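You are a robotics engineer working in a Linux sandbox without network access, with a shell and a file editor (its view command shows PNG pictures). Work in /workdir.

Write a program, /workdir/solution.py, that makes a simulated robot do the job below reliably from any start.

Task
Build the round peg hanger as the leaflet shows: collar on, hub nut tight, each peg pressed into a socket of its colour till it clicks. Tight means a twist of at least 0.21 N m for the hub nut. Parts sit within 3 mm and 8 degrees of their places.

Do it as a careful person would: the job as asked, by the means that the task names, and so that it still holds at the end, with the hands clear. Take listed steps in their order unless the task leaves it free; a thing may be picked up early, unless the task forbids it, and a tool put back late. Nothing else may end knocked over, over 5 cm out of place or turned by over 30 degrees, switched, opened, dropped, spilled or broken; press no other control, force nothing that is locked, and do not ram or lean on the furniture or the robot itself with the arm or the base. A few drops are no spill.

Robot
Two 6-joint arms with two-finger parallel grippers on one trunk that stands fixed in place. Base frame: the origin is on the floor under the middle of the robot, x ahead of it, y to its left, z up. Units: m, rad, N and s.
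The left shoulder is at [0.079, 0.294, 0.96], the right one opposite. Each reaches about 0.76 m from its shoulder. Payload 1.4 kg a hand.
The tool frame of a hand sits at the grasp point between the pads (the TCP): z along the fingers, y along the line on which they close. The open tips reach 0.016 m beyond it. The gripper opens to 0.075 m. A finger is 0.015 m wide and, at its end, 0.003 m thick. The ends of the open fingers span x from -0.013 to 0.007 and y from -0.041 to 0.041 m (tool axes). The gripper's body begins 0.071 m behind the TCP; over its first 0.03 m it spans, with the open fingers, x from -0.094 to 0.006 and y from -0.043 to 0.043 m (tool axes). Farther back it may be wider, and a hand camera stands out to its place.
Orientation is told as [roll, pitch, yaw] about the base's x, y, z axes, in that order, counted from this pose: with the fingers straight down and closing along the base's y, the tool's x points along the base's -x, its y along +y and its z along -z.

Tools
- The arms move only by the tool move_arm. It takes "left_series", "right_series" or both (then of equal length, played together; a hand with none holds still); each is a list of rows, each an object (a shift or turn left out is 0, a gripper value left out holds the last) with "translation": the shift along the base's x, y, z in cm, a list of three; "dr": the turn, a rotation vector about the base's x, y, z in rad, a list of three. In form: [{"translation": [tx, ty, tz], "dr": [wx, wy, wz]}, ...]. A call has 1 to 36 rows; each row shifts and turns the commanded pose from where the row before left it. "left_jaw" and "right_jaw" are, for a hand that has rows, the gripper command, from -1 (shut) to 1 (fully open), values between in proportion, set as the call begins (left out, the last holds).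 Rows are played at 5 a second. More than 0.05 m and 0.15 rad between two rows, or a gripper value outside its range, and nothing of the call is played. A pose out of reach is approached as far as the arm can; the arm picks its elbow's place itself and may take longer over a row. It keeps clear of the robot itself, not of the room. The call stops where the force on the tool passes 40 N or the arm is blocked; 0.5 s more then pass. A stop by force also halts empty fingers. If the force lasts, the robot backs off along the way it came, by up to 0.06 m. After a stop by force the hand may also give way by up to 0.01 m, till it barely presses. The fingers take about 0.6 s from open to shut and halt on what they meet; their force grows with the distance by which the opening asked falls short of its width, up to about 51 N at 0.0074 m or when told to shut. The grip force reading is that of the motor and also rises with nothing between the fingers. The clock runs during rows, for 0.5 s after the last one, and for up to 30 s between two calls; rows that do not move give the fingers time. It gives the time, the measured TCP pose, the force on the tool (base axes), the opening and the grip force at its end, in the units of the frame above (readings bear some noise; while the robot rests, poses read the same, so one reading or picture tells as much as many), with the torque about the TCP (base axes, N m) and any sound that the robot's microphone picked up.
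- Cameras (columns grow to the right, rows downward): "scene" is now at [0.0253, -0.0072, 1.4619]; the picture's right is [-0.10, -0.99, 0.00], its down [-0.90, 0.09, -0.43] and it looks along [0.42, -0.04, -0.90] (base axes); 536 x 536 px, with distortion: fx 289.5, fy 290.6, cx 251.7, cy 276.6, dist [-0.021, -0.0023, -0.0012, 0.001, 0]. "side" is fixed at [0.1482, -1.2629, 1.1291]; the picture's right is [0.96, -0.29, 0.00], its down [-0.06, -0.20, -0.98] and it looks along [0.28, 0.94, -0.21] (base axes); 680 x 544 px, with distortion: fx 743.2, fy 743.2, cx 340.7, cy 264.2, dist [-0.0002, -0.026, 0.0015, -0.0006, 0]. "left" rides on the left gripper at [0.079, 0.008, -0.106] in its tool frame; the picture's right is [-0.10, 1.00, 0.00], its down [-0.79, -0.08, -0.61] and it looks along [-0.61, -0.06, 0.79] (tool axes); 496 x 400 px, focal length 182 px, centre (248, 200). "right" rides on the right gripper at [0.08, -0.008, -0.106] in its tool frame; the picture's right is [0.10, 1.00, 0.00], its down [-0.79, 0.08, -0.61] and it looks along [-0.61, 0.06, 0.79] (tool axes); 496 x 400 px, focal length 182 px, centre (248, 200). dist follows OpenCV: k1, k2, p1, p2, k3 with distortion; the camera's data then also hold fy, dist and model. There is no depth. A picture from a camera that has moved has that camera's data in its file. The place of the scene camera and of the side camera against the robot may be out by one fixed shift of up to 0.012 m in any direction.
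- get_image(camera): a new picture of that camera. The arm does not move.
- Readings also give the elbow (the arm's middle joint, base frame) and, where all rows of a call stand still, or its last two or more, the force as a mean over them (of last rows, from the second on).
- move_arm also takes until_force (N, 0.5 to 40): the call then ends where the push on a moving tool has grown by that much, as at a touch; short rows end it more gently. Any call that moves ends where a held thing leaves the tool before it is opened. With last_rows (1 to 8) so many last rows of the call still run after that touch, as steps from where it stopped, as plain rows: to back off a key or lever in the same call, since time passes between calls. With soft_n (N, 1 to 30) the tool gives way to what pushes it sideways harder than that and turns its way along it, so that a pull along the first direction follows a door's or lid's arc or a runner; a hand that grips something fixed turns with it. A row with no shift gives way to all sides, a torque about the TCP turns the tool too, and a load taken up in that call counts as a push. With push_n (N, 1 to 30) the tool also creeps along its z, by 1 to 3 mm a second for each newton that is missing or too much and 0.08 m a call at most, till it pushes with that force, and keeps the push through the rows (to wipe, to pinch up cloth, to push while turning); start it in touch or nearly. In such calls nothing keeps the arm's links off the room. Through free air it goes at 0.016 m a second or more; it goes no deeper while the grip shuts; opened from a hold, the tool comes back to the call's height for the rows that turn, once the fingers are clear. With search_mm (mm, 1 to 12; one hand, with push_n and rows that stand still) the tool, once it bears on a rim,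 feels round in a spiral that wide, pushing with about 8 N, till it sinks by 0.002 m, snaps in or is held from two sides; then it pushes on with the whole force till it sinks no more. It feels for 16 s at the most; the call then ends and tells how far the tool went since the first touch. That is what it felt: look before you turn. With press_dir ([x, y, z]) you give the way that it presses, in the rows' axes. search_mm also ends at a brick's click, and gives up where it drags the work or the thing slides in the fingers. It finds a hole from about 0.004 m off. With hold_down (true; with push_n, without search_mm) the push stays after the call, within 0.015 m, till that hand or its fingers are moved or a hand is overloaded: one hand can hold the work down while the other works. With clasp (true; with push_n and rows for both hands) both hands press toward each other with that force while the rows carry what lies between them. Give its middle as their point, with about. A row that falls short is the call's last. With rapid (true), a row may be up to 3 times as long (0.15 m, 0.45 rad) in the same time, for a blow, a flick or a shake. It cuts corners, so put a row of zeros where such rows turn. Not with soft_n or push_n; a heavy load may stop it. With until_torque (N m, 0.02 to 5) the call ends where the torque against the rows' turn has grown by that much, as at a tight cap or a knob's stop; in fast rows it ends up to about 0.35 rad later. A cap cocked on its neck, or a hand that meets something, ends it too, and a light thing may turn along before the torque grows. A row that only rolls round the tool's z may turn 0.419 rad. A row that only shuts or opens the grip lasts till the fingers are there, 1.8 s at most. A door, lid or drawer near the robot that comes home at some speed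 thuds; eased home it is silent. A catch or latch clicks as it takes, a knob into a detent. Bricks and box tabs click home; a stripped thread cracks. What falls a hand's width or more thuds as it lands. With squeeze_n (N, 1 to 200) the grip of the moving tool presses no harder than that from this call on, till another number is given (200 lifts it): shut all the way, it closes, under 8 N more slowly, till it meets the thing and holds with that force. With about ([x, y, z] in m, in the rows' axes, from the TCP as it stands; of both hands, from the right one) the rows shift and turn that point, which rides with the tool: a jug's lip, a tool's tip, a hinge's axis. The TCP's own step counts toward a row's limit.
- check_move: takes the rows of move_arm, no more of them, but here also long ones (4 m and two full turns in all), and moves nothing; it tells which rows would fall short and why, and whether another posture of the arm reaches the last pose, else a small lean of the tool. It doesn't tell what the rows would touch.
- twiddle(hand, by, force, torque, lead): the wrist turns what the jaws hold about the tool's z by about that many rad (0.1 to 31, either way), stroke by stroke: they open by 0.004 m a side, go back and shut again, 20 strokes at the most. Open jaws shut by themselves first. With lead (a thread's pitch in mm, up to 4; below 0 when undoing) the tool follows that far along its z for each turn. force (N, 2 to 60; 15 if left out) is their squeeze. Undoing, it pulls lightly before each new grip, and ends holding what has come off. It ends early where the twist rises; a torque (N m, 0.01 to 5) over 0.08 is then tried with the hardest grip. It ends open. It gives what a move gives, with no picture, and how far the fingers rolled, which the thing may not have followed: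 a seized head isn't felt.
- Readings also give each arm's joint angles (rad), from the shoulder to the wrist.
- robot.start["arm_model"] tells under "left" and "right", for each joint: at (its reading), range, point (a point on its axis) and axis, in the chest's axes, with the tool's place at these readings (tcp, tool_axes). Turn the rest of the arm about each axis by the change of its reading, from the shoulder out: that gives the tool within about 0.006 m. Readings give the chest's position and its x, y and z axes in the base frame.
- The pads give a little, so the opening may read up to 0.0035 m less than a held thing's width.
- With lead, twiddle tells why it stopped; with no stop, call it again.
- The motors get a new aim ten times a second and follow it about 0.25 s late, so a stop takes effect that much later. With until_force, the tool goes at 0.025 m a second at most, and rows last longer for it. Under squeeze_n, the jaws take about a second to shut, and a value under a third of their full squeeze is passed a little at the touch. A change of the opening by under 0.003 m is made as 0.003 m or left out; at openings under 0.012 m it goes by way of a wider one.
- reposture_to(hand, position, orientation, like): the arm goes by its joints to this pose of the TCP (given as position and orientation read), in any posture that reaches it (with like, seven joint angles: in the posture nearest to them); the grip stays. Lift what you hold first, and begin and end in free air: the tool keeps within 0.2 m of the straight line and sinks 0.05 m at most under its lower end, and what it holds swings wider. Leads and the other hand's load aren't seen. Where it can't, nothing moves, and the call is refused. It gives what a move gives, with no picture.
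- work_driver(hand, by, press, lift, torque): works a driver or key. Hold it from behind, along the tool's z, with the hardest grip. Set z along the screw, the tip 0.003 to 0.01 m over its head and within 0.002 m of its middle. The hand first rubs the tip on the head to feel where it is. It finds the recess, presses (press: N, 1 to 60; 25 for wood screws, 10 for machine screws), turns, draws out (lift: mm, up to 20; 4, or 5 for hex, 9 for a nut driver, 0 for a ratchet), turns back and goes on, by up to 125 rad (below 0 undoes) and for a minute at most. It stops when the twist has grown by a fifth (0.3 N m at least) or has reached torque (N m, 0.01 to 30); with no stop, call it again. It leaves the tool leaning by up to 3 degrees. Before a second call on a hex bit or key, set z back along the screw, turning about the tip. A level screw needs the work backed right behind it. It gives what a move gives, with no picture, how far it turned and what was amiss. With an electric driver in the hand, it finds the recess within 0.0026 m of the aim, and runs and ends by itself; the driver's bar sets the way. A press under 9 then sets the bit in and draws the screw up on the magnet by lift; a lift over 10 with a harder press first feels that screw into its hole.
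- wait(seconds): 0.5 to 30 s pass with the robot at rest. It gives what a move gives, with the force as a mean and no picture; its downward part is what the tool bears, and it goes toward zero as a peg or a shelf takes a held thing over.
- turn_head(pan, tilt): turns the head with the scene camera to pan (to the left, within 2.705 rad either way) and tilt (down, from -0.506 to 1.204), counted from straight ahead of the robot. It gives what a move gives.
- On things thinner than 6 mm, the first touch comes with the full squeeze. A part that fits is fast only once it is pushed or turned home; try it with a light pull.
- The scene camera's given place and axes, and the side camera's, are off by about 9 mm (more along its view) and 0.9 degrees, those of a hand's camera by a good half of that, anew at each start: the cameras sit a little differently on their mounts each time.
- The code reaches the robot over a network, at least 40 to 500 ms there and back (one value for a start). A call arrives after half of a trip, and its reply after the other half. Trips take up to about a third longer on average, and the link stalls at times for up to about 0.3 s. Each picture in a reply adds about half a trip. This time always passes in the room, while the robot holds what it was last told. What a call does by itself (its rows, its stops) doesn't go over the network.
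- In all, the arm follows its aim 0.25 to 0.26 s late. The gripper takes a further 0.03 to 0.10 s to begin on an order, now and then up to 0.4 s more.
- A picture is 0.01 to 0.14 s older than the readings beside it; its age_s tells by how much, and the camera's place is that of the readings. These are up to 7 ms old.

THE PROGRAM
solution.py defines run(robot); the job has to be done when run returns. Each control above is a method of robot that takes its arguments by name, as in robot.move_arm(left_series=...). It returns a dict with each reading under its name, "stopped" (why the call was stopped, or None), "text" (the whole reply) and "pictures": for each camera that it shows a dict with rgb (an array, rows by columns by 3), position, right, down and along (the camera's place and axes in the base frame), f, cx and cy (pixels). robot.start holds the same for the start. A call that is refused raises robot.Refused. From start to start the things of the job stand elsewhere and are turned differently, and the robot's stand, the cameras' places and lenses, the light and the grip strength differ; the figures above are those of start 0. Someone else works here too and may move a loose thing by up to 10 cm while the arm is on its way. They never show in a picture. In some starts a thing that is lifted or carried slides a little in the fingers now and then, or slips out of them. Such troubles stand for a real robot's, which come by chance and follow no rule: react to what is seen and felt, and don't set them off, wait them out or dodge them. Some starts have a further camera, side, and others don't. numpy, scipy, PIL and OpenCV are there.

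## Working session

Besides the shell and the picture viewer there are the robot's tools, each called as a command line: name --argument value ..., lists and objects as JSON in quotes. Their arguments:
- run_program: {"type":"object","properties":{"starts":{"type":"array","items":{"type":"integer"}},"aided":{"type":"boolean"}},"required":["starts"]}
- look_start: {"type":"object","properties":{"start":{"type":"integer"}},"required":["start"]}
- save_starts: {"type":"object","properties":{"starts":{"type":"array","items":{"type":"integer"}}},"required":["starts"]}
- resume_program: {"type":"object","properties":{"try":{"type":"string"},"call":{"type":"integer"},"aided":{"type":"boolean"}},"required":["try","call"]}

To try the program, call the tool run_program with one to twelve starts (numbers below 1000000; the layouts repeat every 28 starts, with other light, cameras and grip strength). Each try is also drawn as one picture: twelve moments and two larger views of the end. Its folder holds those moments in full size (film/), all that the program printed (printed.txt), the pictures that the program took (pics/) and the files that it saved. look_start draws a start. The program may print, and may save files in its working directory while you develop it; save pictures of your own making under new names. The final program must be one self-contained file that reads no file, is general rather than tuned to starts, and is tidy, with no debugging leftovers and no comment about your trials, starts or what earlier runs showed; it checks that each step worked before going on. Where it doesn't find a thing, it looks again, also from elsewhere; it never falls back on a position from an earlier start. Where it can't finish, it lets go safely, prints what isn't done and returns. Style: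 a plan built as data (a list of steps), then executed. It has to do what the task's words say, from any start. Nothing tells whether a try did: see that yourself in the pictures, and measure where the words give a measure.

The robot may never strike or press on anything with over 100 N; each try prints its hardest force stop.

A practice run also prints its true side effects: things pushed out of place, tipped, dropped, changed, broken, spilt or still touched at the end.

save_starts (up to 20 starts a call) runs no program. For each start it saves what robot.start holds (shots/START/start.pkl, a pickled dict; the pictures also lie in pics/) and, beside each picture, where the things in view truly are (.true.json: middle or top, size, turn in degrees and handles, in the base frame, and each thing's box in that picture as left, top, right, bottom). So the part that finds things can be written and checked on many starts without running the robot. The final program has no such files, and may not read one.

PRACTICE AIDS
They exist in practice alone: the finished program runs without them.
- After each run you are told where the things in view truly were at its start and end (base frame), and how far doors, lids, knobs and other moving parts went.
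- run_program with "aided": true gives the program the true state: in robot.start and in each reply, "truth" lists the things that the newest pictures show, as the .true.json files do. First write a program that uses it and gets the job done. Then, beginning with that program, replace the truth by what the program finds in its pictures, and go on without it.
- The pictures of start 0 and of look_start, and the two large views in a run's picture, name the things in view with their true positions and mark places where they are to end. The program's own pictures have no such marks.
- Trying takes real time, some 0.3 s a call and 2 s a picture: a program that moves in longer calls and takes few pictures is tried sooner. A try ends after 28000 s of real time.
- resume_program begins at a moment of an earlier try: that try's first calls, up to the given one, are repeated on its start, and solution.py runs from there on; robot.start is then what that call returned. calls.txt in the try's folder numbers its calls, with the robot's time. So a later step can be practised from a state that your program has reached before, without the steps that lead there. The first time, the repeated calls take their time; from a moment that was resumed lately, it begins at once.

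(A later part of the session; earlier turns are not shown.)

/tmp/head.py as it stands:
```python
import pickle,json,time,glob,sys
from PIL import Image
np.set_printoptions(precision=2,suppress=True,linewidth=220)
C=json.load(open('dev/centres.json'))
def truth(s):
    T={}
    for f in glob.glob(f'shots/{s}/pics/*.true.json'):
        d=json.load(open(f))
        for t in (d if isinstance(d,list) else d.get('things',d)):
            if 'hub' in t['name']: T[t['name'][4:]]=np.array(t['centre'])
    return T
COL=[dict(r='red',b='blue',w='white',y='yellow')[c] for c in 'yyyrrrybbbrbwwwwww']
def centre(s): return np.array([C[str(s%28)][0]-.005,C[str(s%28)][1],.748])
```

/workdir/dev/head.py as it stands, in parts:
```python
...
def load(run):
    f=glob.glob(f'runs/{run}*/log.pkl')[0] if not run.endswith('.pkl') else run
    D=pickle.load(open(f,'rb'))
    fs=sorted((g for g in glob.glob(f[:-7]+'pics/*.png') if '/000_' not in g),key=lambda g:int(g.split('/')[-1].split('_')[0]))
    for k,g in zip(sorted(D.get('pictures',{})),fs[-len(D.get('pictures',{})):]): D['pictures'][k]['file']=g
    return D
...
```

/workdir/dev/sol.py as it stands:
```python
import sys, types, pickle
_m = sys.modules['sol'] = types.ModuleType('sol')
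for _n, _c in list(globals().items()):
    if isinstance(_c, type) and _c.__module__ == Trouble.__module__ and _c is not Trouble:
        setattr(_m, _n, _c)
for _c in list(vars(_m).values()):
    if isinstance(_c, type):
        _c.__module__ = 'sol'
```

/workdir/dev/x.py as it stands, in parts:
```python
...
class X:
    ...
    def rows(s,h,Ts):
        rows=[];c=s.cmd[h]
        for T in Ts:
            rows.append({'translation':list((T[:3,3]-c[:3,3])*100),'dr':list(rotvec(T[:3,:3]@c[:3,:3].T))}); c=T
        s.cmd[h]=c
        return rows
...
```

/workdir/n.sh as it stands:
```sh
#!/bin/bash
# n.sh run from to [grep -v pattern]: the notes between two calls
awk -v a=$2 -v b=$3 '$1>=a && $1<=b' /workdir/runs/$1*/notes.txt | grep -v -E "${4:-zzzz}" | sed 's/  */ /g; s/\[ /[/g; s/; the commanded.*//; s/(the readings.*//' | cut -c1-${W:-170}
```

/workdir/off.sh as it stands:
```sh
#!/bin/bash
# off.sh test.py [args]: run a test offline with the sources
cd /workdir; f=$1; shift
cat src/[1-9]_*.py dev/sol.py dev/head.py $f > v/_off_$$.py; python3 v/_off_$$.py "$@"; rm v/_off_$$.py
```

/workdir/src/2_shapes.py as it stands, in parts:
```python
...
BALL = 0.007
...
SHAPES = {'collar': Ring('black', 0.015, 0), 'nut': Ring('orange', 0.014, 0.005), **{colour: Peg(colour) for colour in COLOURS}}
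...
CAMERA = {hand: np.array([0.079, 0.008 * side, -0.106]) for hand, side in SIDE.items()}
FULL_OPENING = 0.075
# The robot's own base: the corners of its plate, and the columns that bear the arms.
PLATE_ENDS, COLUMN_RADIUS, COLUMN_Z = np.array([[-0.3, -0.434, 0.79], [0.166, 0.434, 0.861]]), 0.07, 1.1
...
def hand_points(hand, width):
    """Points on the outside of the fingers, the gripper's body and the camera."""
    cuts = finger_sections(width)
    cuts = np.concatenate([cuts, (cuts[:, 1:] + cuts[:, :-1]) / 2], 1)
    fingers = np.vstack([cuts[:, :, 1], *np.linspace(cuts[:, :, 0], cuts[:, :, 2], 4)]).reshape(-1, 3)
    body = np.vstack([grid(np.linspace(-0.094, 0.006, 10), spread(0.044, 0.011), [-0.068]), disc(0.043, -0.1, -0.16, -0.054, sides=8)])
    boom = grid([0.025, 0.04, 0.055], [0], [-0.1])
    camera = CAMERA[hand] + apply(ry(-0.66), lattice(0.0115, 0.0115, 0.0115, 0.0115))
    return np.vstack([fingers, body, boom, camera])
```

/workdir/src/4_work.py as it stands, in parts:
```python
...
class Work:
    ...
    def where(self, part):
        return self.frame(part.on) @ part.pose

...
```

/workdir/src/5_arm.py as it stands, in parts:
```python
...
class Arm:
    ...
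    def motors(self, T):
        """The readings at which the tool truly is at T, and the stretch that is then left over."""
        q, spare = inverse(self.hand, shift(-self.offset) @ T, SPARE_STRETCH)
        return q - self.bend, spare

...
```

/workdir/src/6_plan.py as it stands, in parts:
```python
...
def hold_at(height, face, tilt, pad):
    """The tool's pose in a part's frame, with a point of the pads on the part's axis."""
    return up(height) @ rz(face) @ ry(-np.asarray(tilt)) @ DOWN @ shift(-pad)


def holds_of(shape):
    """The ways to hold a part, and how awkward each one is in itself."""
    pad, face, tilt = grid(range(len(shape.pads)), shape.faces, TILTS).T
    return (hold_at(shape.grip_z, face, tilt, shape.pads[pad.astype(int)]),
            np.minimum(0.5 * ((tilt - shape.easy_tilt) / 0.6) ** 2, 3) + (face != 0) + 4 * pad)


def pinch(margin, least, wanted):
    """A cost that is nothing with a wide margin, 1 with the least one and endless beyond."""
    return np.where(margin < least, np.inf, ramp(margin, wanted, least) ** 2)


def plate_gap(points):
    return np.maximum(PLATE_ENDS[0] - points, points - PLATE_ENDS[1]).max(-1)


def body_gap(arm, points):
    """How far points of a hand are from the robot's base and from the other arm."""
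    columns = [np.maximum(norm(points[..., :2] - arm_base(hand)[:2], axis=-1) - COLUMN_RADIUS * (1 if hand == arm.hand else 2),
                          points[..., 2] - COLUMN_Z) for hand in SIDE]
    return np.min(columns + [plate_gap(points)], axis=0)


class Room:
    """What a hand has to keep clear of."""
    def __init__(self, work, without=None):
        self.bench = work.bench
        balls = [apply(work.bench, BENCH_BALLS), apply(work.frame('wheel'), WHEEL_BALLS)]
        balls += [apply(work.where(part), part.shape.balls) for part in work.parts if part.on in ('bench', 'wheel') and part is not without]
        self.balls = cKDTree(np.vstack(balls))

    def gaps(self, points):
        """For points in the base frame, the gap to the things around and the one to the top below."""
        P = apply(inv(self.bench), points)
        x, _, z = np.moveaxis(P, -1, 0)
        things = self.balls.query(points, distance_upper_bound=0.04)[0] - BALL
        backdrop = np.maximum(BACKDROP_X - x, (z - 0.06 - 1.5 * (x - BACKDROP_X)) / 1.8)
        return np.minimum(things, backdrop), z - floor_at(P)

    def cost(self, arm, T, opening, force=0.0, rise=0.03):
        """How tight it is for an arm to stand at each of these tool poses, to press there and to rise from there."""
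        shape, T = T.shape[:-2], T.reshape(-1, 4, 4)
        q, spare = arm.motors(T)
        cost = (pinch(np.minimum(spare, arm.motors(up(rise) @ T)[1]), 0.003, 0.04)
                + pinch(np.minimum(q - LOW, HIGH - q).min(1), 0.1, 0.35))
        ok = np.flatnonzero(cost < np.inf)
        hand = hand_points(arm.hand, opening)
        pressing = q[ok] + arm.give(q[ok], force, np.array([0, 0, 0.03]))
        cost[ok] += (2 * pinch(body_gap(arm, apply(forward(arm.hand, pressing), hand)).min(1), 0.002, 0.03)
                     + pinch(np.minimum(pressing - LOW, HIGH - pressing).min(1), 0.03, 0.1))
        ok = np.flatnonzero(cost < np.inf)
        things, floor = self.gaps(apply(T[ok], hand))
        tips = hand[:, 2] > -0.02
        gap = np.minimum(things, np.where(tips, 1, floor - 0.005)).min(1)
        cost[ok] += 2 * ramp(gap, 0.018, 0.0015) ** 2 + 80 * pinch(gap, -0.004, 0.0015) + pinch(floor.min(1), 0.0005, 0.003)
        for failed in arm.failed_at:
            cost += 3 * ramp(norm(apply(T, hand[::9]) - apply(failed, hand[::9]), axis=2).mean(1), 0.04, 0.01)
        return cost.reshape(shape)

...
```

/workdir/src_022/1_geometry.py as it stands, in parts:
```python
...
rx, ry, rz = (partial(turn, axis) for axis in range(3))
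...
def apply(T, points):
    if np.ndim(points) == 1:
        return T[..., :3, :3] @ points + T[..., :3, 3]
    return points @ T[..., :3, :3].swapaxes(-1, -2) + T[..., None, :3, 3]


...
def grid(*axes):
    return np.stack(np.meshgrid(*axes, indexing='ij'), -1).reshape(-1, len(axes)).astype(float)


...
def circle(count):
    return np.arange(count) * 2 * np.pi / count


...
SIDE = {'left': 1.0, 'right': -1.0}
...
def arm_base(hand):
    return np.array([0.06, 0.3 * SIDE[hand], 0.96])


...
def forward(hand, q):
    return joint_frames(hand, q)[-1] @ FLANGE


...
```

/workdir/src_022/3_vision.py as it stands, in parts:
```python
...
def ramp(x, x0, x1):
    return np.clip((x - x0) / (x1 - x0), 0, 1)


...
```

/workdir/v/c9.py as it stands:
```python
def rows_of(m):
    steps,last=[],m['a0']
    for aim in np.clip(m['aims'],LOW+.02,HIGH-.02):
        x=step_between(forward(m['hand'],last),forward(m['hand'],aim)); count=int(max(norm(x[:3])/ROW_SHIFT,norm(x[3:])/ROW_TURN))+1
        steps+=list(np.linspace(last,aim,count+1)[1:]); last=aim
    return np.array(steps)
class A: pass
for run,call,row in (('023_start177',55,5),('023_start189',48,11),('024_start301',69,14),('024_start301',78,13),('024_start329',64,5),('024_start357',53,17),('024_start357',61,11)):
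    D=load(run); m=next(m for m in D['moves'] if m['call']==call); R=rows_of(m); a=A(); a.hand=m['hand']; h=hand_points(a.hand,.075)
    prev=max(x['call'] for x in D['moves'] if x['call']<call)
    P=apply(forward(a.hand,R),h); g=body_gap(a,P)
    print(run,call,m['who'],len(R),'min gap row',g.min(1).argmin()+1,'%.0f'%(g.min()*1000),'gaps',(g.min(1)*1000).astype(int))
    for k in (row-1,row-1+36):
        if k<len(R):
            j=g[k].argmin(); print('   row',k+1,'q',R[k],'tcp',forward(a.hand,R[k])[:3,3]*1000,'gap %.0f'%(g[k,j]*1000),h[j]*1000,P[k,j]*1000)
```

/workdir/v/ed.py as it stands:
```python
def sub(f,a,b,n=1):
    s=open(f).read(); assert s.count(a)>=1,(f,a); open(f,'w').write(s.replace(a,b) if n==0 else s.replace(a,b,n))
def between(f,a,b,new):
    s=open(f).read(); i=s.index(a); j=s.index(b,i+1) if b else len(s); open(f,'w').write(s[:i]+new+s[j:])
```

```bash
cd /workdir && cat > v/c10.py <<'E'
exec(open('v/c9.py').read().split('for run,call')[0])
import re
ok=[];bad=[]
for f in sorted(glob.glob('runs/02[1234]_start*')):
    run=f.split('/')[1]; D=load(run); fails={int(l.split()[0]):l for l in D['lines'] if 'reply move_arm' in l and 'body' in l}
    for m in D['moves']:
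        R=rows_of(m); hand=m['hand']
        T=forward(hand,R); c=apply(inv(T),arm_base(hand)+np.array([[0,0,0.],[0,0,1]]))
        r=norm(T[:,:2,3]-arm_base(hand)[:2],axis=1)
        if m['call'] in fails:
            k=int(re.search(r'"row (\d+)',fails[m['call']]).group(1))-1; k+=36*((len(R)-1)//36); s=float(re.search(r'short by ([\d.]+)',fails[m['call']]).group(1))
            if k and k<len(R): bad.append((run,hand,R[k],s,m['width'])); ok+=[(run,hand,q,m['width']) for q in R[:k]]
        else: ok+=[(run,hand,q,m['width']) for q,x in zip(R,r) if x<.3]
pickle.dump((ok,bad),open('v/rows.pkl','wb')); print(len(ok),len(bad))
E
./off.sh v/c10.py; cat > v/c11.py <<'E'
ok,bad=pickle.load(open('v/rows.pkl','rb'))
def col(hand,q,h):
    P=apply(forward(hand,q),h); g=np.maximum(norm(P[...,:2]-arm_base(hand)[:2],axis=-1)-COLUMN_RADIUS,P[...,2]-COLUMN_Z); j=g.argmin(); return g[j],h[j],P[j],plate_gap(P).min()
for run,hand,q,s,w in bad:
    g,hp,P,pl=col(hand,q,hand_points(hand,w)); print('BAD',run[-3:],'short %.0f gap %.0f plate %.0f w %.0f'%(s*1000,g*1000,pl*1000,w*1000),hp*1000,P*1000,q)
H={(h,w):hand_points(h,w/1000) for h in SIDE for w in range(0,80,5)}
L=sorted(((*col(hand,q,H[hand,int(w*200+.5)*5]),run,q,w) for run,hand,q,w in ok),key=lambda x:x[0]); seen=set()
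for g,hp,P,pl,run,q,w in L:
    key=(run,tuple((hp*100).round()))
    if g<.022 and key not in seen: seen.add(key); print('ok ',run[-3:],'gap %.0f w %.0f'%(g*1000,w*1000),hp*1000,P*1000,q)
E
./off.sh v/c11.py | cut -c1-150 | head -50
```

```text
Traceback (most recent call last):
  File "/workdir/v/_off_10305.py", line 1869, in <module>
    k=int(re.search(r'"row (\d+)',fails[m['call']]).group(1))-1; k+=36*((len(R)-1)//36); s=float(re.search(r'short by ([\d.]+)',fails[m['call']]).group(1))
          ^^^^^^^^^^^^^^^^^^^^^^^^^^^^^^^^^^^^^^^^^^^^^^^
AttributeError: 'NoneType' object has no attribute 'group'
Traceback (most recent call last):
  File "/workdir/v/_off_10312.py", line 1859, in <module>
    ok,bad=pickle.load(open('v/rows.pkl','rb'))
                       ~~~~^^^^^^^^^^^^^^^^^^^
FileNotFoundError: [Errno 2] No such file or directory: 'v/rows.pkl'
```

```bash
cd /workdir && sed -i "s/re.search(r'\"row (/re.search(r'row (/; s/and 'body' in l}/and 'short by' in l}/" v/c10.py && ./off.sh v/c10.py && ./off.sh v/c11.py | cut -c1-150 | head -50
```

```text
9836 10
BAD 133 short 12 gap 359 plate 18 w 75 [  95.14   19.5  -108.03] [ 141.87 -120.98  932.23] [-1.39  0.88  0.96  0.73  0.03  0.12]
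BAD 161 short 11 gap 6 plate 9 w 75 [-23.67 -52.45 -60.  ] [ 135.24 -289.41  945.85] [-0.19 -0.51  2.59  1.12  0.01 -1.62]
BAD 161 short 11 gap 38 plate -1 w 42 [  95.14    3.5  -108.03] [ 159.59 -341.55 1000.96] [-0.29  0.34  2.21  1.15 -0.05  0.09]
BAD 177 short 4 gap 43 plate 7 w 42 [  95.14   -8.   -108.03] [ 173.02 -302.1   851.23] [ 0.01 -0.28  2.84 -0.13  0.02 -0.03]
BAD 189 short 9 gap 5 plate 15 w 75 [-23.67 -52.45 -60.  ] [ 134.25 -287.84  951.51] [-0.16 -0.54  2.58  1.14  0.01 -1.63]
BAD 301 short 12 gap 4 plate 17 w 75 [-23.67 -52.35 -60.  ] [ 133.07 -288.73  953.75] [-0.2  -0.55  2.58  1.16  0.03 -1.61]
BAD 301 short 8 gap 10 plate 19 w 75 [-54.33 -44.35 -60.  ] [ 133.14 -331.58  942.4 ] [-0.53 -0.53  2.61  1.1   0.2  -1.54]
BAD 329 short 6 gap 8 plate 16 w 75 [-23.67 -52.35 -60.  ] [ 137.72 -289.4   952.56] [-0.19 -0.49  2.56  1.15  0.03 -1.61]
BAD 357 short 5 gap 13 plate 14 w 75 [-54.33 -44.5  -60.  ] [ 136.75 -331.01  937.6 ] [-0.51 -0.5   2.62  1.07  0.2  -1.55]
BAD 357 short 8 gap 10 plate 14 w 75 [-71.78 -44.   -68.  ] [ 138.31 -316.58  971.55] [ 0.11 -0.46  2.52  1.2  -0.15 -1.92]
ok  301 gap -10 w 42 [  95.14    3.5  -108.03] [ 119.61 -298.22  909.52] [ 0.2   0.46  2.49  0.65 -0.41 -0.08]
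ok  133 gap 0 w 75 [  7.  -60.5 -60. ] [ 128.77 -286.1   952.69] [-0.28 -0.48  2.55  1.1   0.05 -1.22]
ok  357 gap 1 w 42 [  95.14    3.5  -108.03] [ 130.68 -300.   1035.44] [ 0.15  0.09  2.3   1.25 -0.36 -0.05]
ok  273 gap 3 w 42 [  95.14    3.5  -108.03] [ 131.12 -314.51  918.89] [ 0.06  0.43  2.45  0.69 -0.29  0.04]
ok  329 gap 6 w 42 [  95.14    3.5  -108.03] [ 135.43 -293.77 1035.57] [ 0.18  0.13  2.28  1.27 -0.39 -0.09]
ok  329 gap 6 w 75 [  7.   60.3 -54. ] [ 128.25 -333.14  943.25] [-0.1  -0.13  2.48  1.11 -0.23  0.87]
ok  161 gap 7 w 75 [-54.33 -44.5  -60.  ] [ 131.56 -329.72  932.87] [-0.52 -0.51  2.64  1.06  0.19 -1.55]
ok  189 gap 8 w 75 [  95.14  -19.5  -108.03] [ 128.23 -337.14 1004.26] [-0.51 -0.12  2.3   1.    0.11 -0.1 ]
ok  161 gap 8 w 75 [  7.   60.5 -60. ] [ 123.3  -345.81  944.51] [-0.02 -0.23  2.55  1.05 -0.29  1.06]
ok  161 gap 9 w 42 [  95.14    3.5  -108.03] [ 136.38 -320.89 1027.35] [-0.06  0.08  2.28  1.19 -0.21  0.06]
ok  189 gap 9 w 75 [  95.14    3.5  -108.03] [ 131.53 -334.69 1005.23] [-0.52 -0.12  2.3   1.    0.1   0.03]
ok  165 gap 10 w 75 [  7.  -60.5 -60. ] [ 135.08 -271.12  946.66] [ 0.03 -0.43  2.53  1.05 -0.04 -1.28]
ok  357 gap 11 w 75 [  7.   60.5 -60. ] [ 127.7  -345.28  947.67] [-0.02 -0.24  2.53  1.06 -0.28  1.07]
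ok  161 gap 12 w 75 [  7.   60.3 -54. ] [ 129.44 -343.81  939.05] [ 0.   -0.2   2.53  1.05 -0.28  1.04]
ok  329 gap 13 w 75 [  95.14  -19.5  -108.03] [ 138.6  -325.64  999.12] [-0.38 -0.13  2.3   0.96  0.04 -0.16]
ok  301 gap 14 w 75 [  95.14  -19.5  -108.03] [ 124.22 -353.45 1000.  ] [-0.61 -0.13  2.3   0.96  0.02 -0.08]
ok  329 gap 14 w 75 [  95.14   -8.   -108.03] [ 136.84 -332.88  998.48] [-0.39 -0.13  2.3   0.96  0.03 -0.04]
ok  217 gap 15 w 75 [-23.67  52.5  -60.  ] [ 131.75 -345.47  946.99] [-0.28 -0.4   2.55  1.09 -0.15  1.35]
ok  329 gap 15 w 75 [-54.33 -44.5  -60.  ] [ 138.95 -332.03  939.73] [-0.5  -0.47  2.6   1.08  0.19 -1.57]
ok  301 gap 16 w 75 [-23.67 -52.5  -60.  ] [ 145.11 -287.32  953.96] [-0.17 -0.49  2.55  1.13  0.03 -1.64]
ok  137 gap 16 w 75 [  7.   60.5 -60. ] [ 134.59 -343.32  948.07] [-0.26 -0.4   2.51  1.02 -0.05  1.09]
ok  126 gap 16 w 75 [  95.14  -19.5  -108.03] [ 131.58 -348.17  998.99] [-0.53 -0.1   2.29  0.97  0.01 -0.1 ]
ok  245 gap 17 w 75 [  95.14  -19.5  -108.03] [ 141.53 -329.32  998.76] [-0.35 -0.11  2.29  0.96  0.03 -0.13]
ok  301 gap 17 w 75 [  95.14   -8.   -108.03] [ 141.26 -330.88  999.27] [-0.37 -0.1   2.29  0.97  0.02 -0.05]
ok  133 gap 17 w 75 [-23.67 -52.5  -60.  ] [ 146.51 -291.29  946.68] [-0.19 -0.48  2.57  1.08  0.02 -1.62]
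ok  189 gap 18 w 75 [-23.67 -52.5  -60.  ] [ 146.66 -287.34  951.34] [-0.15 -0.49  2.55  1.11  0.01 -1.65]
ok  301 gap 18 w 75 [-54.33 -44.5  -60.  ] [ 129.73 -353.04  940.62] [-0.76 -0.48  2.59  1.07  0.18 -1.57]
ok  133 gap 18 w 75 [-23.67  52.5  -60.  ] [ 125.91 -357.74  945.61] [-0.49 -0.47  2.57  1.07  0.01  1.58]
ok  217 gap 18 w 75 [  95.14  -19.5  -108.03] [ 144.91 -322.85 1004.38] [-0.4  -0.09  2.27  0.99  0.03 -0.21]
ok  161 gap 18 w 75 [  95.14   -8.   -108.03] [ 141.97 -332.07  991.14] [-0.38 -0.08  2.31  0.93  0.03 -0.05]
ok  126 gap 18 w 75 [  95.14    3.5  -108.03] [ 135.69 -345.09  999.23] [-0.55 -0.1   2.29  0.97  0.01  0.02]
ok  165 gap 18 w 75 [  7.   60.3 -54. ] [ 148.12 -302.33  941.69] [-0.06 -0.22  2.45  1.07 -0.13  0.64]
ok  161 gap 18 w 75 [-23.67 -52.5  -60.  ] [ 147.41 -288.16  945.91] [-0.16 -0.45  2.56  1.09  0.01 -1.64]
ok  245 gap 19 w 75 [  95.14    3.5  -108.03] [ 144.49 -326.46  998.39] [-0.36 -0.11  2.29  0.96  0.02 -0.  ]
ok  329 gap 19 w 75 [-23.67 -52.5  -60.  ] [ 148.39 -288.52  954.18] [-0.17 -0.45  2.53  1.13  0.02 -1.64]
ok  301 gap 19 w 75 [-71.78  44.   -68.  ] [ 147.86 -315.71  944.09] [-0.27 -0.46  2.59  1.06 -0.18  1.6 ]
ok  217 gap 19 w 75 [  95.14    3.5  -108.03] [ 140.91 -337.72 1004.09] [-0.41 -0.09  2.27  0.99  0.    0.04]
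ok  329 gap 19 w 75 [  7.   60.5 -60. ] [ 118.54 -367.43  952.05] [-0.27 -0.35  2.53  1.08 -0.14  1.33]
ok  273 gap 19 w 75 [  95.14  -19.5  -108.03] [ 143.96 -330.47 1002.18] [-0.39 -0.1   2.27  0.97  0.03 -0.15]
ok  217 gap 19 w 75 [  7.   60.5 -60. ] [ 114.69 -370.82  956.4 ] [-0.29 -0.41  2.53  1.09 -0.15  1.36]
```

```bash
cd /workdir && cat > v/c12.py <<'E'
ok,bad=pickle.load(open('v/rows.pkl','rb'))
bad=[b for b in bad if abs(b[2][5])>1]; ok=[o for o in ok if o[1]=='right']
Tb=forward('right',np.array([b[2] for b in bad])); s=np.array([b[3] for b in bad]); To=forward('right',np.array([o[2] for o in ok]))
def col(T,h): P=apply(T,h); return (norm(P[...,:2]-arm_base('right')[:2],axis=-1)-COLUMN_RADIUS).min(1)
out=[]
for z in (-.08,-.1,-.11,-.13):
  for x0,x1 in ((-.044,-.044),(-.06,-.03),(-.07,-.02),(-.08,-.01)):
    for y in np.arange(.05,.08,.002):
        h=grid([x0,x1],[-y,y],[z]); e=col(Tb,h)+s; out.append((np.abs(e).max(),z,x0,x1,y,e*1000,np.sort(col(To,h))[:4]*1000))
for o in sorted(out,key=lambda o:o[0])[:8]: print(*o[1:])
E
./off.sh v/c12.py
```

```text
-0.08 -0.06 -0.03 0.06400000000000002 [ 2.08 -1.5   0.21 -1.68 -0.49 -1.5   0.75] [-11.43 -11.43  -3.62  -3.62]
-0.11 -0.07 -0.02 0.06800000000000002 [ 2.36 -2.01  0.24 -2.06  0.2  -2.29 -1.98] [-11.51 -11.51  -4.37  -4.22]
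-0.11 -0.06 -0.03 0.06600000000000002 [ 1.98 -2.32 -0.34 -2.2  -0.03 -2.08  2.39] [-11.47 -11.47  -3.52  -3.52]
-0.1 -0.06 -0.03 0.06600000000000002 [ 1.36 -2.71 -0.82 -2.76 -0.84 -2.61  1.16] [-12.18 -12.18  -4.27  -4.27]
-0.08 -0.07 -0.02 0.06600000000000002 [ 2.4  -1.24  0.62 -2.57 -0.36 -2.67 -2.83] [-12.47 -12.47  -5.01  -5.01]
-0.1 -0.07 -0.02 0.06800000000000002 [ 1.74 -2.39 -0.26 -2.94 -0.62 -3.13 -2.97] [-12.53 -12.53  -5.07  -5.07]
-0.13 -0.07 -0.02 0.07000000000000002 [ 1.71 -3.16 -0.63 -2.   -0.05 -2.35 -1.79] [-11.18 -11.18  -5.61  -5.61]
-0.1 -0.06 -0.03 0.06400000000000002 [ 3.33 -0.73  1.16 -0.77  1.13 -0.62  3.06] [-10.2  -10.2   -2.28  -2.28]
```

```bash
cd /workdir && python3 - <<'E'
exec(open('v/ed.py').read())
sub('src/2_shapes.py', """    boom = grid([0.025, 0.04, 0.055], [0], [-0.1])
""", """    rails, boom = grid([-0.06, -0.03], [-0.066, 0.066], [-0.11]), grid([0.025, 0.04, 0.055], [0], [-0.1])
""")
sub('src/2_shapes.py', "np.vstack([fingers, body, boom, camera])", "np.vstack([fingers, body, rails, boom, camera])")
sub('src/2_shapes.py', """FULL_OPENING = 0.075
""", """BODY_ENDS = np.array([[-0.094, -0.044, -0.16], [0.006, 0.044, -0.068]])
FULL_OPENING = 0.075
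""")
sub('src/6_plan.py', """def plate_gap(points):
    return np.maximum(PLATE_ENDS[0] - points, points - PLATE_ENDS[1]).max(-1)
""", """def box_gap(ends, points):
    return np.maximum(ends[0] - points, points - ends[1]).max(-1)


plate_gap = partial(box_gap, PLATE_ENDS)
""")
sub('src/6_plan.py', """        self.balls = cKDTree(np.vstack(balls))
""", """        self.balls, self.tops = cKDTree(np.vstack(balls)), np.array([some[some[:, 2].argmax()] for some in balls])
""")
sub('src/6_plan.py', """        gap = np.minimum(things, np.where(tips, 1, floor - 0.005)).min(1)
""", """        gap = np.minimum(things, np.where(tips, 1, floor - 0.005)).min(1)
        gap = np.minimum(gap, box_gap(BODY_ENDS, apply(inv(T[ok]), self.tops)).min(1) - BALL / 2)
""")
E
cat > v/c13.py <<'E'
def note(*a): pass
for run in ('024_start273','024_start301','024_start329','024_start357','023_start217','023_start245'):
    D=load(run); ln=[l for l in D['lines'] if 'way nut' in l or 'no hand' in l][0]; call=int(ln.split()[0])
    S=[(c,pickle.loads(b)) for c,n,b in D['sights'] if call<c<call+12]
    if 'way' in ln:
        s=[s for c,s in S if s.arm is not None][1]
    else: continue
    for p in s.work.parts: p.shape=SHAPES[p.kind]
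    nut=s.work.parts[1]; room=Room(s.work,nut); W=s.work.where(nut); arm=s.arm; sh=nut.shape
    def show(T,tag):
        h=hand_points('right',sh.opening); th,fl=room.gaps(apply(T,h)); P=apply(inv(T),room.tops); g=box_gap(BODY_ENDS,P)
        print('  ',tag,'z',T[:3,2],'top',P[g.argmin()]*1000,'box %.1f things %.1f floor %.1f body %.1f'%(g.min()*1000,th.min()*1000,fl.min()*1000,1000*body_gap(arm,apply(forward('right',arm.motors(T)[0]),h)).min()))
    print(run,'bend',np.degrees(arm.bend[3:]))
    for tl in (70,-70):
        T=W@hold_at(sh.grip_z,0,np.radians(tl),sh.pads[0])
        if T[2,2]<0: show(T,'chosen')
    spin,tilt,pad=grid(circle(72),np.radians(np.arange(-100,101,2.5)),[0,1]).T
    T=W@rz(spin)@hold_at(sh.grip_z,0,tilt,sh.pads[pad.astype(int)]); c=room.cost(arm,T,sh.opening)
    for k in np.argsort(c)[:2]: show(T[k],'fine %.1f pad %d tilt %.0f'%(c[k],pad[k],np.degrees(tilt[k])))
    holds,aw=holds_of(sh); T=(W@sh.spins[:,None]@holds).reshape(-1,4,4); c=room.cost(arm,T,sh.opening); show(T[c.argmin()],'grid %.1f'%c.min())
E
./off.sh v/c13.py | cut -c1-170
```

```text
024_start273 bend [-1.79 -1.37 -1.9 ]
   chosen z [-0.34 -0.34 -0.88] top [-54.46 -52.53 -69.74] box 8.5 things 1.8 floor 1.4 body 7.9
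   fine 2.0 pad 1 tilt -72 z [-0.36 -0.42 -0.83] top [-49.58 -60.24 -64.34] box 16.2 things 5.4 floor 3.1 body 11.5
   fine 2.3 pad 1 tilt -75 z [-0.4  -0.42 -0.81] top [-46.29 -60.24 -66.44] box 16.2 things 3.7 floor 2.4 body 12.9
   grid 3.1 z [-0.34 -0.34 -0.88] top [-54.46 -52.53 -66.74] box 8.5 things 2.9 floor 1.7 body 8.6
024_start301 bend [-2.23 -0.31 -0.95]
   chosen z [-0.34  0.06 -0.94] top [-61.    -6.12 -81.78] box -13.8 things -0.0 floor 2.2 body 13.2
   fine 6.8 pad 1 tilt -72 z [-0.34 -0.5  -0.8 ] top [-50.34 -64.83 -60.02] box 20.8 things 0.5 floor 0.8 body 8.7
   fine 12.1 pad 1 tilt -70 z [-0.34 -0.35 -0.88] top [-56.77 -49.62 -67.17] box 5.6 things -0.2 floor 0.9 body 6.9
   grid inf z [-0.76  0.09  0.65] top [104.29  -6.12 -19.95] box 98.3 things 6.1 floor -177.1 body 23.0
024_start329 bend [-3.07 -1.46 -0.61]
   chosen z [-0.37 -0.08 -0.93] top [-60.08 -17.28 -81.13] box -13.1 things -1.0 floor 2.5 body 12.4
   fine inf pad 0 tilt -100 z [-0.78 -0.01 -0.62] top [ -7.97 -17.28 -99.36] box -14.0 things -4.3 floor -26.2 body 18.8
   fine inf pad 1 tilt -100 z [-0.78 -0.01 -0.62] top [ -7.97 -17.28 -96.36] box -14.0 things -5.1 floor -24.3 body 17.8
   grid inf z [-0.75  0.14  0.65] top [ 100.69 -126.02  -35.75] box 94.7 things 6.6 floor -176.8 body 27.9
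024_start357 bend [-2.53 -1.4  -2.19]
   chosen z [-0.33 -0.44 -0.83] top [-54.03 -58.59 -64.14] box 14.6 things 8.7 floor 1.1 body 8.2
   fine 1.5 pad 1 tilt -70 z [-0.33 -0.44 -0.83] top [-54.03 -58.59 -61.14] box 14.6 things 9.7 floor 3.6 body 10.4
   fine 1.8 pad 1 tilt -68 z [-0.29 -0.44 -0.85] top [-57.08 -58.59 -58.71] box 14.6 things 10.7 floor 3.3 body 6.6
   grid 1.5 z [-0.33 -0.44 -0.83] top [-54.03 -58.59 -61.14] box 14.6 things 9.7 floor 3.6 body 10.4
```

```bash
cd /workdir && python3 - <<'E'
exec(open('v/ed.py').read())
sub('src/2_shapes.py', """    rails, boom = grid([-0.06, -0.03], [-0.066, 0.066], [-0.11]), grid([0.025, 0.04, 0.055], [0], [-0.1])
""", """    slides = grid([-0.06, -0.045, -0.03], [-width / 2 - 0.027, width / 2 + 0.027], [-0.074])
    boom = grid([0.025, 0.04, 0.055], [0], [-0.1])
""")
sub('src/2_shapes.py', "np.vstack([fingers, body, rails, boom, camera])", "np.vstack([fingers, body, slides, boom, camera])")
between('src/6_plan.py', "        tips = hand[:, 2] > -0.02", "        for failed in", """        floor = (floor - 0.004 * (hand[:, 2] < -0.02)).min(1)
        things = np.minimum(things.min(1), box_gap(BODY_ENDS, apply(inv(T[ok]), self.tops)).min(1) - BALL / 2)
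        cost[ok] += (2 * ramp(things, 0.018, 0.0015) ** 2 + ramp(floor, 0.003, 0.0005) ** 2
                     + 80 * pinch(np.minimum(things, floor + 0.001), -0.004, 0.0015))
""")
E
sed -n 40,66p src/6_plan.py; ./off.sh v/c13.py | cut -c1-170
```

```text
    def __init__(self, work, without=None):
        self.bench = work.bench
        balls = [apply(work.bench, BENCH_BALLS), apply(work.frame('wheel'), WHEEL_BALLS)]
        balls += [apply(work.where(part), part.shape.balls) for part in work.parts if part.on in ('bench', 'wheel') and part is not without]
        self.balls, self.tops = cKDTree(np.vstack(balls)), np.array([some[some[:, 2].argmax()] for some in balls])

    def gaps(self, points):
        """For points in the base frame, the gap to the things around and the one to the top below."""
        P = apply(inv(self.bench), points)
        x, _, z = np.moveaxis(P, -1, 0)
        things = self.balls.query(points, distance_upper_bound=0.04)[0] - BALL
        backdrop = np.maximum(BACKDROP_X - x, (z - 0.06 - 1.5 * (x - BACKDROP_X)) / 1.8)
        return np.minimum(things, backdrop), z - floor_at(P)

    def cost(self, arm, T, opening, force=0.0, rise=0.03):
        """How tight it is for an arm to stand at each of these tool poses, to press there and to rise from there."""
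        shape, T = T.shape[:-2], T.reshape(-1, 4, 4)
        q, spare = arm.motors(T)
        cost = (pinch(np.minimum(spare, arm.motors(up(rise) @ T)[1]), 0.003, 0.04)
                + pinch(np.minimum(q - LOW, HIGH - q).min(1), 0.1, 0.35))
        ok = np.flatnonzero(cost < np.inf)
        hand = hand_points(arm.hand, opening)
        pressing = q[ok] + arm.give(q[ok], force, np.array([0, 0, 0.03]))
        cost[ok] += (2 * pinch(body_gap(arm, apply(forward(arm.hand, pressing), hand)).min(1), 0.002, 0.03)
                     + pinch(np.minimum(pressing - LOW, HIGH - pressing).min(1), 0.03, 0.1))
        ok = np.flatnonzero(cost < np.inf)
024_start273 bend [-1.79 -1.37 -1.9 ]
   chosen z [-0.34 -0.34 -0.88] top [-54.46 -52.53 -69.74] box 8.5 things 1.3 floor 1.4 body 7.9
   fine 2.0 pad 1 tilt -72 z [-0.36 -0.42 -0.83] top [-49.58 -60.24 -64.34] box 16.2 things 5.4 floor 3.1 body 11.5
   fine 2.3 pad 1 tilt -75 z [-0.4  -0.42 -0.81] top [-46.29 -60.24 -66.44] box 16.2 things 3.7 floor 2.4 body 12.9
   grid 3.1 z [-0.34 -0.34 -0.88] top [-54.46 -52.53 -66.74] box 8.5 things 2.9 floor 1.7 body 8.6
024_start301 bend [-2.23 -0.31 -0.95]
   chosen z [-0.34  0.06 -0.94] top [-61.    -6.12 -81.78] box -13.8 things -0.0 floor 2.2 body 13.2
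   fine 4.9 pad 0 tilt -72 z [-0.36 -0.42 -0.83] top [-51.94 -57.45 -68.11] box 13.4 things 6.0 floor -0.3 body 9.1
   fine 6.3 pad 0 tilt -70 z [-0.32 -0.42 -0.85] top [-55.17 -57.45 -65.77] box 13.4 things 6.4 floor -0.5 body 4.2
   grid 6.3 z [-0.32 -0.42 -0.85] top [-55.17 -57.45 -65.77] box 13.4 things 6.4 floor -0.5 body 4.2
024_start329 bend [-3.07 -1.46 -0.61]
   chosen z [-0.37 -0.08 -0.93] top [-60.08 -17.28 -81.13] box -13.1 things -1.0 floor 2.5 body 12.4
   fine 5.7 pad 1 tilt -68 z [-0.31 -0.4  -0.86] top [-59.22 -51.59 -64.2 ] box 7.6 things 1.6 floor -0.1 body 3.7
   fine 6.3 pad 1 tilt -70 z [-0.32 -0.54 -0.78] top [-52.39 -66.65 -56.99] box 22.7 things 1.3 floor -0.3 body 4.4
   grid 6.3 z [-0.32 -0.54 -0.78] top [-52.39 -66.65 -56.99] box 22.7 things 1.3 floor -0.3 body 4.4
024_start357 bend [-2.53 -1.4  -2.19]
   chosen z [-0.33 -0.44 -0.83] top [-54.03 -58.59 -64.14] box 14.6 things 8.7 floor 1.1 body 8.2
   fine 1.5 pad 1 tilt -70 z [-0.33 -0.44 -0.83] top [-54.03 -58.59 -61.14] box 14.6 things 9.7 floor 3.6 body 10.4
   fine 1.8 pad 1 tilt -68 z [-0.29 -0.44 -0.85] top [-57.08 -58.59 -58.71] box 14.6 things 10.7 floor 3.3 body 6.6
   grid 1.5 z [-0.33 -0.44 -0.83] top [-54.03 -58.59 -61.14] box 14.6 things 9.7 floor 3.6 body 10.4
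```

```bash
cd /workdir && ./n.sh 024_start329 66 100 "look\|head" | cut -c1-230; echo; ./n.sh 024_start301 80 130 "look\|head" | cut -c1-200
```

```text
 66 172 reply move_arm {'right hand out of reach, approached as far as the arm can': "row 1 (row 1: the arm would meet the robot's body; short by 0.004 m and 0.017 rad)"}
 70 184 look 0 [413 22] [543 22] jump [-1.2 0.9 -0.2] wheel [1. -1.5 -5.4]
 70 184 find nut [-148. -204.] fit 0.59 [-153.4 -204.5 9. ] axis [-100. 0.4 2.5]
 73 197 look 0 [424 457] [506 521] jump [-0.5 3. -1. ] wheel [0.3 0.4 -1.6]
 73 197 find nut [-148. -204.] fit 0.45 [-157.7 -203.6 3.9] axis [-81.3 1.5 58.3] two
 73 197 way nut right cost 15.7 [-151.2 -203.7 -0.7] to bench None tilt 80 hold [9.8 0. 12.7]
 76 213 look 0 [76 156] [144 207] jump [-0.7 2.4 0.3] wheel [-0.2 1.8 -4.7]
 76 213 again fit 1.00 [0. 0. 0.]
 78 216 look 0 [117 11] [161 12] jump [-0.4 -1.6 -0.4] wheel [-0.5 2.2 -8.8]
 78 216 again fit 1.00 [0. 0. 0.]
 80 219 nudge [3.1 0.8 -11. ] -> [3.1 -0.4 -11.8]
 81 220 nudge [3.1 -0.4 -11.8] -> [3.3 -1.9 -13.1]
 82 222 nudge [3.3 -1.9 -13.1] -> [2.8 -2.5 -15.8]
 83 223 reply move_arm {'heard': 'thud, thud', 'stopped in row 3 (right hand)': 'the held thing left the tool
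 83 223 TROUBLE stopped in row 3 (right hand): the held thing left the tool
 86 231 way nut right cost 18.2 [-151.2 -203.7 -0.7] to bench None tilt 80 hold [9.8 0. 12.7]
 88 236 look 0 [80 122] [137 165] jump [-0.6 2.5 0.8] wheel [-0.9 2.4 -6.3]
 88 236 again fit 1.00 [0. 0. 0.]
 90 240 look 0 [104 10] [150 12] jump [0.9 -2. -0.1] wheel [-1.1 2.9 -11.1]
 90 240 again fit 1.00 [0. 0. 0.]
 92 244 reply move_arm {'stopped in row 2 (right hand)': 'the force on the tool passed its limit at 68 N 
 92 244 TROUBLE stopped in row 2 (right hand): the force on the tool passed its limit at 68 N 
 95 251 way nut right cost 21.1 [-151.2 -203.7 -0.7] to bench None tilt 80 hold [9.8 0. 12.7]
 97 257 look 0 [74 142] [153 182] jump [-1.5 2.1 0.3] wheel [-1.4 3.1 -2.3]
 97 257 again fit 1.00 [0. 0. 0.]
 99 260 look 0 [111 13] [160 13] jump [1.6 -2.2 -1. ] wheel [-1.6 3.4 -4.3]
 99 260 again fit 1.00 [0. 0. 0.]

 83 212 look 0 [386 759] [530 874] jump [1.4 0.6 1.7] wheel [0.6 -0.4 -0.6]
 83 212 find nut [-32. -240.] fit 0.83 [-158.8 -203.2 4.5] axis [-74.8 10. 65.7]
 85 222 look 0 [537 0] [667 0] jump [-1.5 -0.5 -0.9] wheel [0.6 -0.4 -0.6]
 85 222 find nut [-158.8 -203.2] fit 0.72 [-158.1 -202.7 4.5] axis [-78.2 5. 62.1]
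 88 232 look 0 [46 812] [67 957] jump [0.4 1.9 1.1] wheel [1.5 -0.9 -10. ]
 88 232 find nut [-158.8 -203.2] fit 0.70 [-158.1 -201.8 4.5] axis [-84.1 0. 54. ] two
 88 232 way nut right cost 16.2 [-151.3 -201.8 0.2] to bench None tilt 80 hold [9.8 0. 12.7]
 90 243 look 0 [67 84] [139 112] jump [8.7 -0.4 5.8] wheel [0.2 -0.2 -17.1]
 90 243 again fit 1.00 [0. 0. 0.]
 92 246 look 0 [60 0] [75 0] jump [-11.9 -0.6 1.3] wheel [0.2 -0.2 -17.1]
 92 246 again fit 1.00 [0. 0. 0.]
 94 249 nudge [3. -6.1 -20.6] -> [4.2 -6.3 -22.1]
 95 250 nudge [4.2 -6.3 -22.1] -> [5.7 -6.8 -23.2]
 96 251 nudge [5.7 -6.8 -23.2] -> [6.1 -7.1 -26. ]
 97 253 grip width 0.0
 97 253 TROUBLE the fingers missed the nut part
101 262 head [498 294] [620 499] wheel [1.5 -1.6 -5.3]
103 266 look 0 [379 588] [482 676] jump [7.2 0.8 -5.8] wheel [1.2 -1.5 -5.3]
103 266 find nut [-48. -280.] fit 0.79 [-169.7 -238.1 3.1] axis [33.4 19.8 92.1]
105 274 look 0 [524 170] [649 252] jump [-0.8 0.8 -2.1] wheel [1.6 -1.7 -10. ]
105 274 find nut [-169.7 -238.1] fit 0.81 [-168.8 -235.5 3.1] axis [26.3 3.7 96.4]
108 287 look 0 [486 0] [567 0] jump [-1. -1.8 -1.7] wheel [1.6 -1.7 -10. ]
108 287 find nut [-169.7 -238.1] fit 0.65 [-167.9 -235.4 -2.1] axis [17.1 -24.7 95.4] two
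108 287 way nut right cost 64.0 [-169.3 -233.4 -9.7] to bench None tilt 10 hold [1.7 0. 20.8]
110 296 look 0 [269 259] [327 342] jump [1.5 -2.3 0.8] wheel [1.2 -2.1 -5.8]
110 296 again fit 1.00 [0. 0. 0.]
112 299 look 0 [84 240] [98 294] jump [3.3 1.5 0.2] wheel [1.7 -2.3 -2.1]
112 299 again fit 1.00 [0. 0. 0.]
114 303 reply move_arm {'stopped in row 3 (right hand)': 'the force on the tool passed its limit at 41 N 
114 303 TROUBLE stopped in row 3 (right hand): the force on the tool passed its limit at 41 N 
117 309 way nut right cost 67.1 [-169.3 -233.4 -9.7] to bench None tilt 10 hold [1.7 0. 20.8]
119 312 look 0 [238 243] [283 315] jump [-2.7 -1.3 -0.1] wheel [1.3 -2.1 -4.8]
119 312 again fit 1.00 [0. 0. 0.]
121 315 look 0 [78 235] [97 287] jump [2.6 1.3 0.1] wheel [1.8 -2.2 -2.3]
121 315 again fit 1.00 [0. 0. 0.]
123 318 nudge [-5.9 2.3 -27.4] -> [-5.7 2.1 -29.9]
124 319 nudge [-5.7 2.1 -29.9] -> [-6. 0.8 -28.4]
125 321 nudge [-6. 0.8 -28.4] -> [-6.3 1.1 -28.1]
126 322 reply move_arm {'stopped in row 1 (right hand)': 'the force on the tool passed its limit at 45 N 
126 322 TROUBLE stopped in row 1 (right hand): the force on the tool passed its limit at 45 N 
126 322 == letting go
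```

```bash
cd /workdir && python3 - <<'E'
import re,glob,numpy as np
first,last=[],[]
for f in glob.glob('runs/02[123]_*/notes.txt'):
    L=open(f).read().split('\n'); run=[]
    for l in L:
        if ' nudge ' in l: run.append(np.array(re.sub(r'[\[\]]|->',' ',l.split('nudge')[1]).split(),float))
        elif run:
            first.append((np.linalg.norm(run[0][:3]),f[5:17],l[:30])); last.append((np.linalg.norm(run[-1][3:]),f[5:17],l[:30])); run=[]
print(len(first)); 
for x in sorted(first)[-8:]: print(x)
print()
for x in sorted(last)[-8:]: print(x)
E
```

```text
423
(np.float64(9.011659114724658), '021_start116', '441   736 look 0 [574  23] [62')
(np.float64(9.398404119849284), '022_start144', '428   573 look 0 [507  24] [58')
(np.float64(9.411163583744573), '022_start144', '132   184 stroke z 34.71 width')
(np.float64(9.60260381354974), '022_start144', '208   310 stroke z 31.07 width')
(np.float64(9.623408959407264), '022_start142', '162   274 stroke z 30.30 width')
(np.float64(11.143608033307704), '022_start144', '123   170 stroke z 35.10 width')
(np.float64(11.578428218026833), '022_start144', '166   239 stroke z 32.97 width')
(np.float64(16.64872367480462), '021_start112', ' 93   132 stroke z 34.92 width')

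(np.float64(6.796322535018478), '022_start144', '244   368 stroke z 29.39 width')
(np.float64(6.902897942168926), '022_start140', '111   209 stroke z 33.96 width')
(np.float64(7.333484846919641), '022_start144', '262   397 stroke z 28.56 width')
(np.float64(7.547847375245475), '022_start142', '131   209 stroke z 32.55 width')
(np.float64(8.848163651289457), '022_start144', '271   408 stroke z 28.45 width')
(np.float64(9.124691775616313), '022_start144', '201   297 stroke z 31.21 width')
(np.float64(14.492066795319431), '022_start144', '157   225 stroke z 33.41 width')
(np.float64(18.18460887673969), '021_start112', ' 93   132 stroke z 34.92 width')
```

```bash
cd /workdir && ./n.sh 022_start144 100 180 "xxx" | cut -c1-130 | head -70; grep -h strokes runs/022*/notes.txt
```

```text
104 145 look 0 [498 723] [560 889] jump [1. 1.9 -0.1] wheel [-2.5 -0.7 -5.2]
104 145 seat nut 1 high -0.2 fit 0.59
104 145 == hub nut tight
104 145 strokes left 0.5491708502402155 -1.6508291497597847 30.000000000000018
106 148 look 0 [397 916] [456 1045] jump [-5.2 0.6 -4. ] wheel [-2.5 -0.6 -4.6]
108 150 look 0 [337 988] [360 1213] jump [-3.4 -2.1 -1.1] wheel [-2.6 -0.4 -4.7]
110 151 look 0 [294 959 57] [308 1196 60] jump [1.7 1. 0.8] wheel [-2.5 -0.2 -3.6] [0. 0. 0.8 0. 0. 0. ]
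111 152 nudge [-1.9 1.6 -3.5] -> [0.8 -0.9 4.2]
112 153 nudge [0.8 -0.9 4.2] -> [4.4 -2.5 4.2]
113 154 nudge [4.4 -2.5 4.2] -> [-0.3 -0.2 -6.5]
114 155 stroke z 35.65 width 26.4
115 160 free -1.6508291497597847 0.12
119 166 look 0 [275 925 40] [288 1135 44] jump [1.6 3.2 0.1] wheel [-2. 0.3 -3.6] [0. -0. -0.1 0. 0. 0. ]
120 167 nudge [0.9 -7.6 8.1] -> [1.4 2.4 5.7]
121 168 nudge [1.4 2.4 5.7] -> [0.5 -1.8 -0.2]
122 168 nudge [0.5 -1.8 -0.2] -> [1.5 -2.1 4.7]
123 170 stroke z 35.10 width 26.2
124 174 free -1.6508291497597847 0.1
128 180 look 0 [272 890 46] [290 1128 51] jump [-1.5 -0.9 -1.1] wheel [-1.9 1.3 -14.1] [0. 0. 0. -0. 0. 0.]
129 181 nudge [3. -0.6 8.9] -> [2.1 -0.1 2.9]
130 182 nudge [2.1 -0.1 2.9] -> [-3.8 1.4 -4.2]
131 183 nudge [-3.8 1.4 -4.2] -> [2.7 -1.8 3.7]
132 184 stroke z 34.71 width 26.6
133 188 free -1.6508291497597847 0.1
137 194 look 0 [278 903 51] [300 1150 56] jump [1.3 0. 0.9] wheel [-0.3 4.2 -36. ] [0. -0. 0. 0. 0. -0.]
138 195 nudge [1.8 -0.2 2.8] -> [0.6 -0.3 2.8]
139 196 nudge [0.6 -0.3 2.8] -> [3.7 -2. 6.7]
140 197 nudge [3.7 -2. 6.7] -> [-0.6 -0.8 -2.7]
141 198 stroke z 34.32 width 26.8
142 202 free -1.6508291497597847 0.08
146 209 look 0 [287 919 54] [306 1170 57] jump [1.1 0.3 0.5] wheel [1.6 6. -55.9] [0. 0. -0.1 -0. 0. -0. ]
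147 210 nudge [1. 1.6 -1.9] -> [0.3 -0. 0.7]
148 211 stroke z 33.82 width 26.8
149 215 free -1.6508291497597847 0.1
153 221 look 0 [285 933 52] [302 1169 56] jump [0.5 -0.2 0.1] wheel [1.1 5.8 -57.6] [0. 0. 0. 0. 0. -0.]
154 222 nudge [-1.3 0.2 -1.5] -> [-1.7 0.4 -5.2]
155 223 nudge [-1.7 0.4 -5.2] -> [-4.1 1.2 -1.3]
156 224 nudge [-4.1 1.2 -1.3] -> [-4.7 3.7 -13.2]
157 225 stroke z 33.41 width 25.8
158 229 free -1.6508291497597847 0.11
162 236 look 0 [294 982 50] [311 1198 52] jump [0.9 0.2 0.5] wheel [2.9 4.4 -59.6] [0. 0. -0. -0. 0. -0.]
163 236 nudge [-3.5 3.4 -10.5] -> [-1.9 2.1 -6.9]
164 237 nudge [-1.9 2.1 -6.9] -> [0.7 0.8 0.8]
165 238 nudge [0.7 0.8 0.8] -> [0.4 0.4 2.1]
166 239 stroke z 32.97 width 26.2
167 244 free -1.6508291497597847 0.13
171 250 look 0 [272 917 50] [292 1154 56] jump [-1.5 -0.2 -0.8] wheel [3.1 4.5 -68.1] [0. -0. 0. 0. 0. -0.]
172 251 nudge [0.5 2.2 -1.6] -> [-0.9 -0.6 1.1]
173 252 nudge [-0.9 -0.6 1.1] -> [-2. 1.1 -6.9]
174 253 nudge [-2. 1.1 -6.9] -> [-1.3 0.9 -6.6]
175 254 stroke z 32.55 width 26.4
176 258 free -1.6508291497597847 0.1
180 264 look 0 [286 945 51] [302 1175 54] jump [-2.4 -0.2 -1.3] wheel [3. 4.5 -69. ] [0. -0. -0. 0. 0. -0.]
 84   161 strokes right 1.7727714842235962 -1.027228515776404 14.999999999999996
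 89   130 strokes right 2.0347939869285843 -0.765206013071416 14.999999999999996
104   145 strokes left 0.5491708502402155 -1.6508291497597847 30.000000000000018
123   269 strokes right 2.485983641672183 -0.9140163583278174 14.999999999999996
108   213 strokes right 2.295686991952867 -1.1043130080471335 14.999999999999996
 72   126 strokes right 2.3954615388294944 -1.004538461170506 14.999999999999996
 80   130 strokes left 1.1815379055080133 -2.2184620944919873 14.999999999999996
 77   125 strokes right 2.2212967822170087 -1.1787032177829917 14.999999999999996
```

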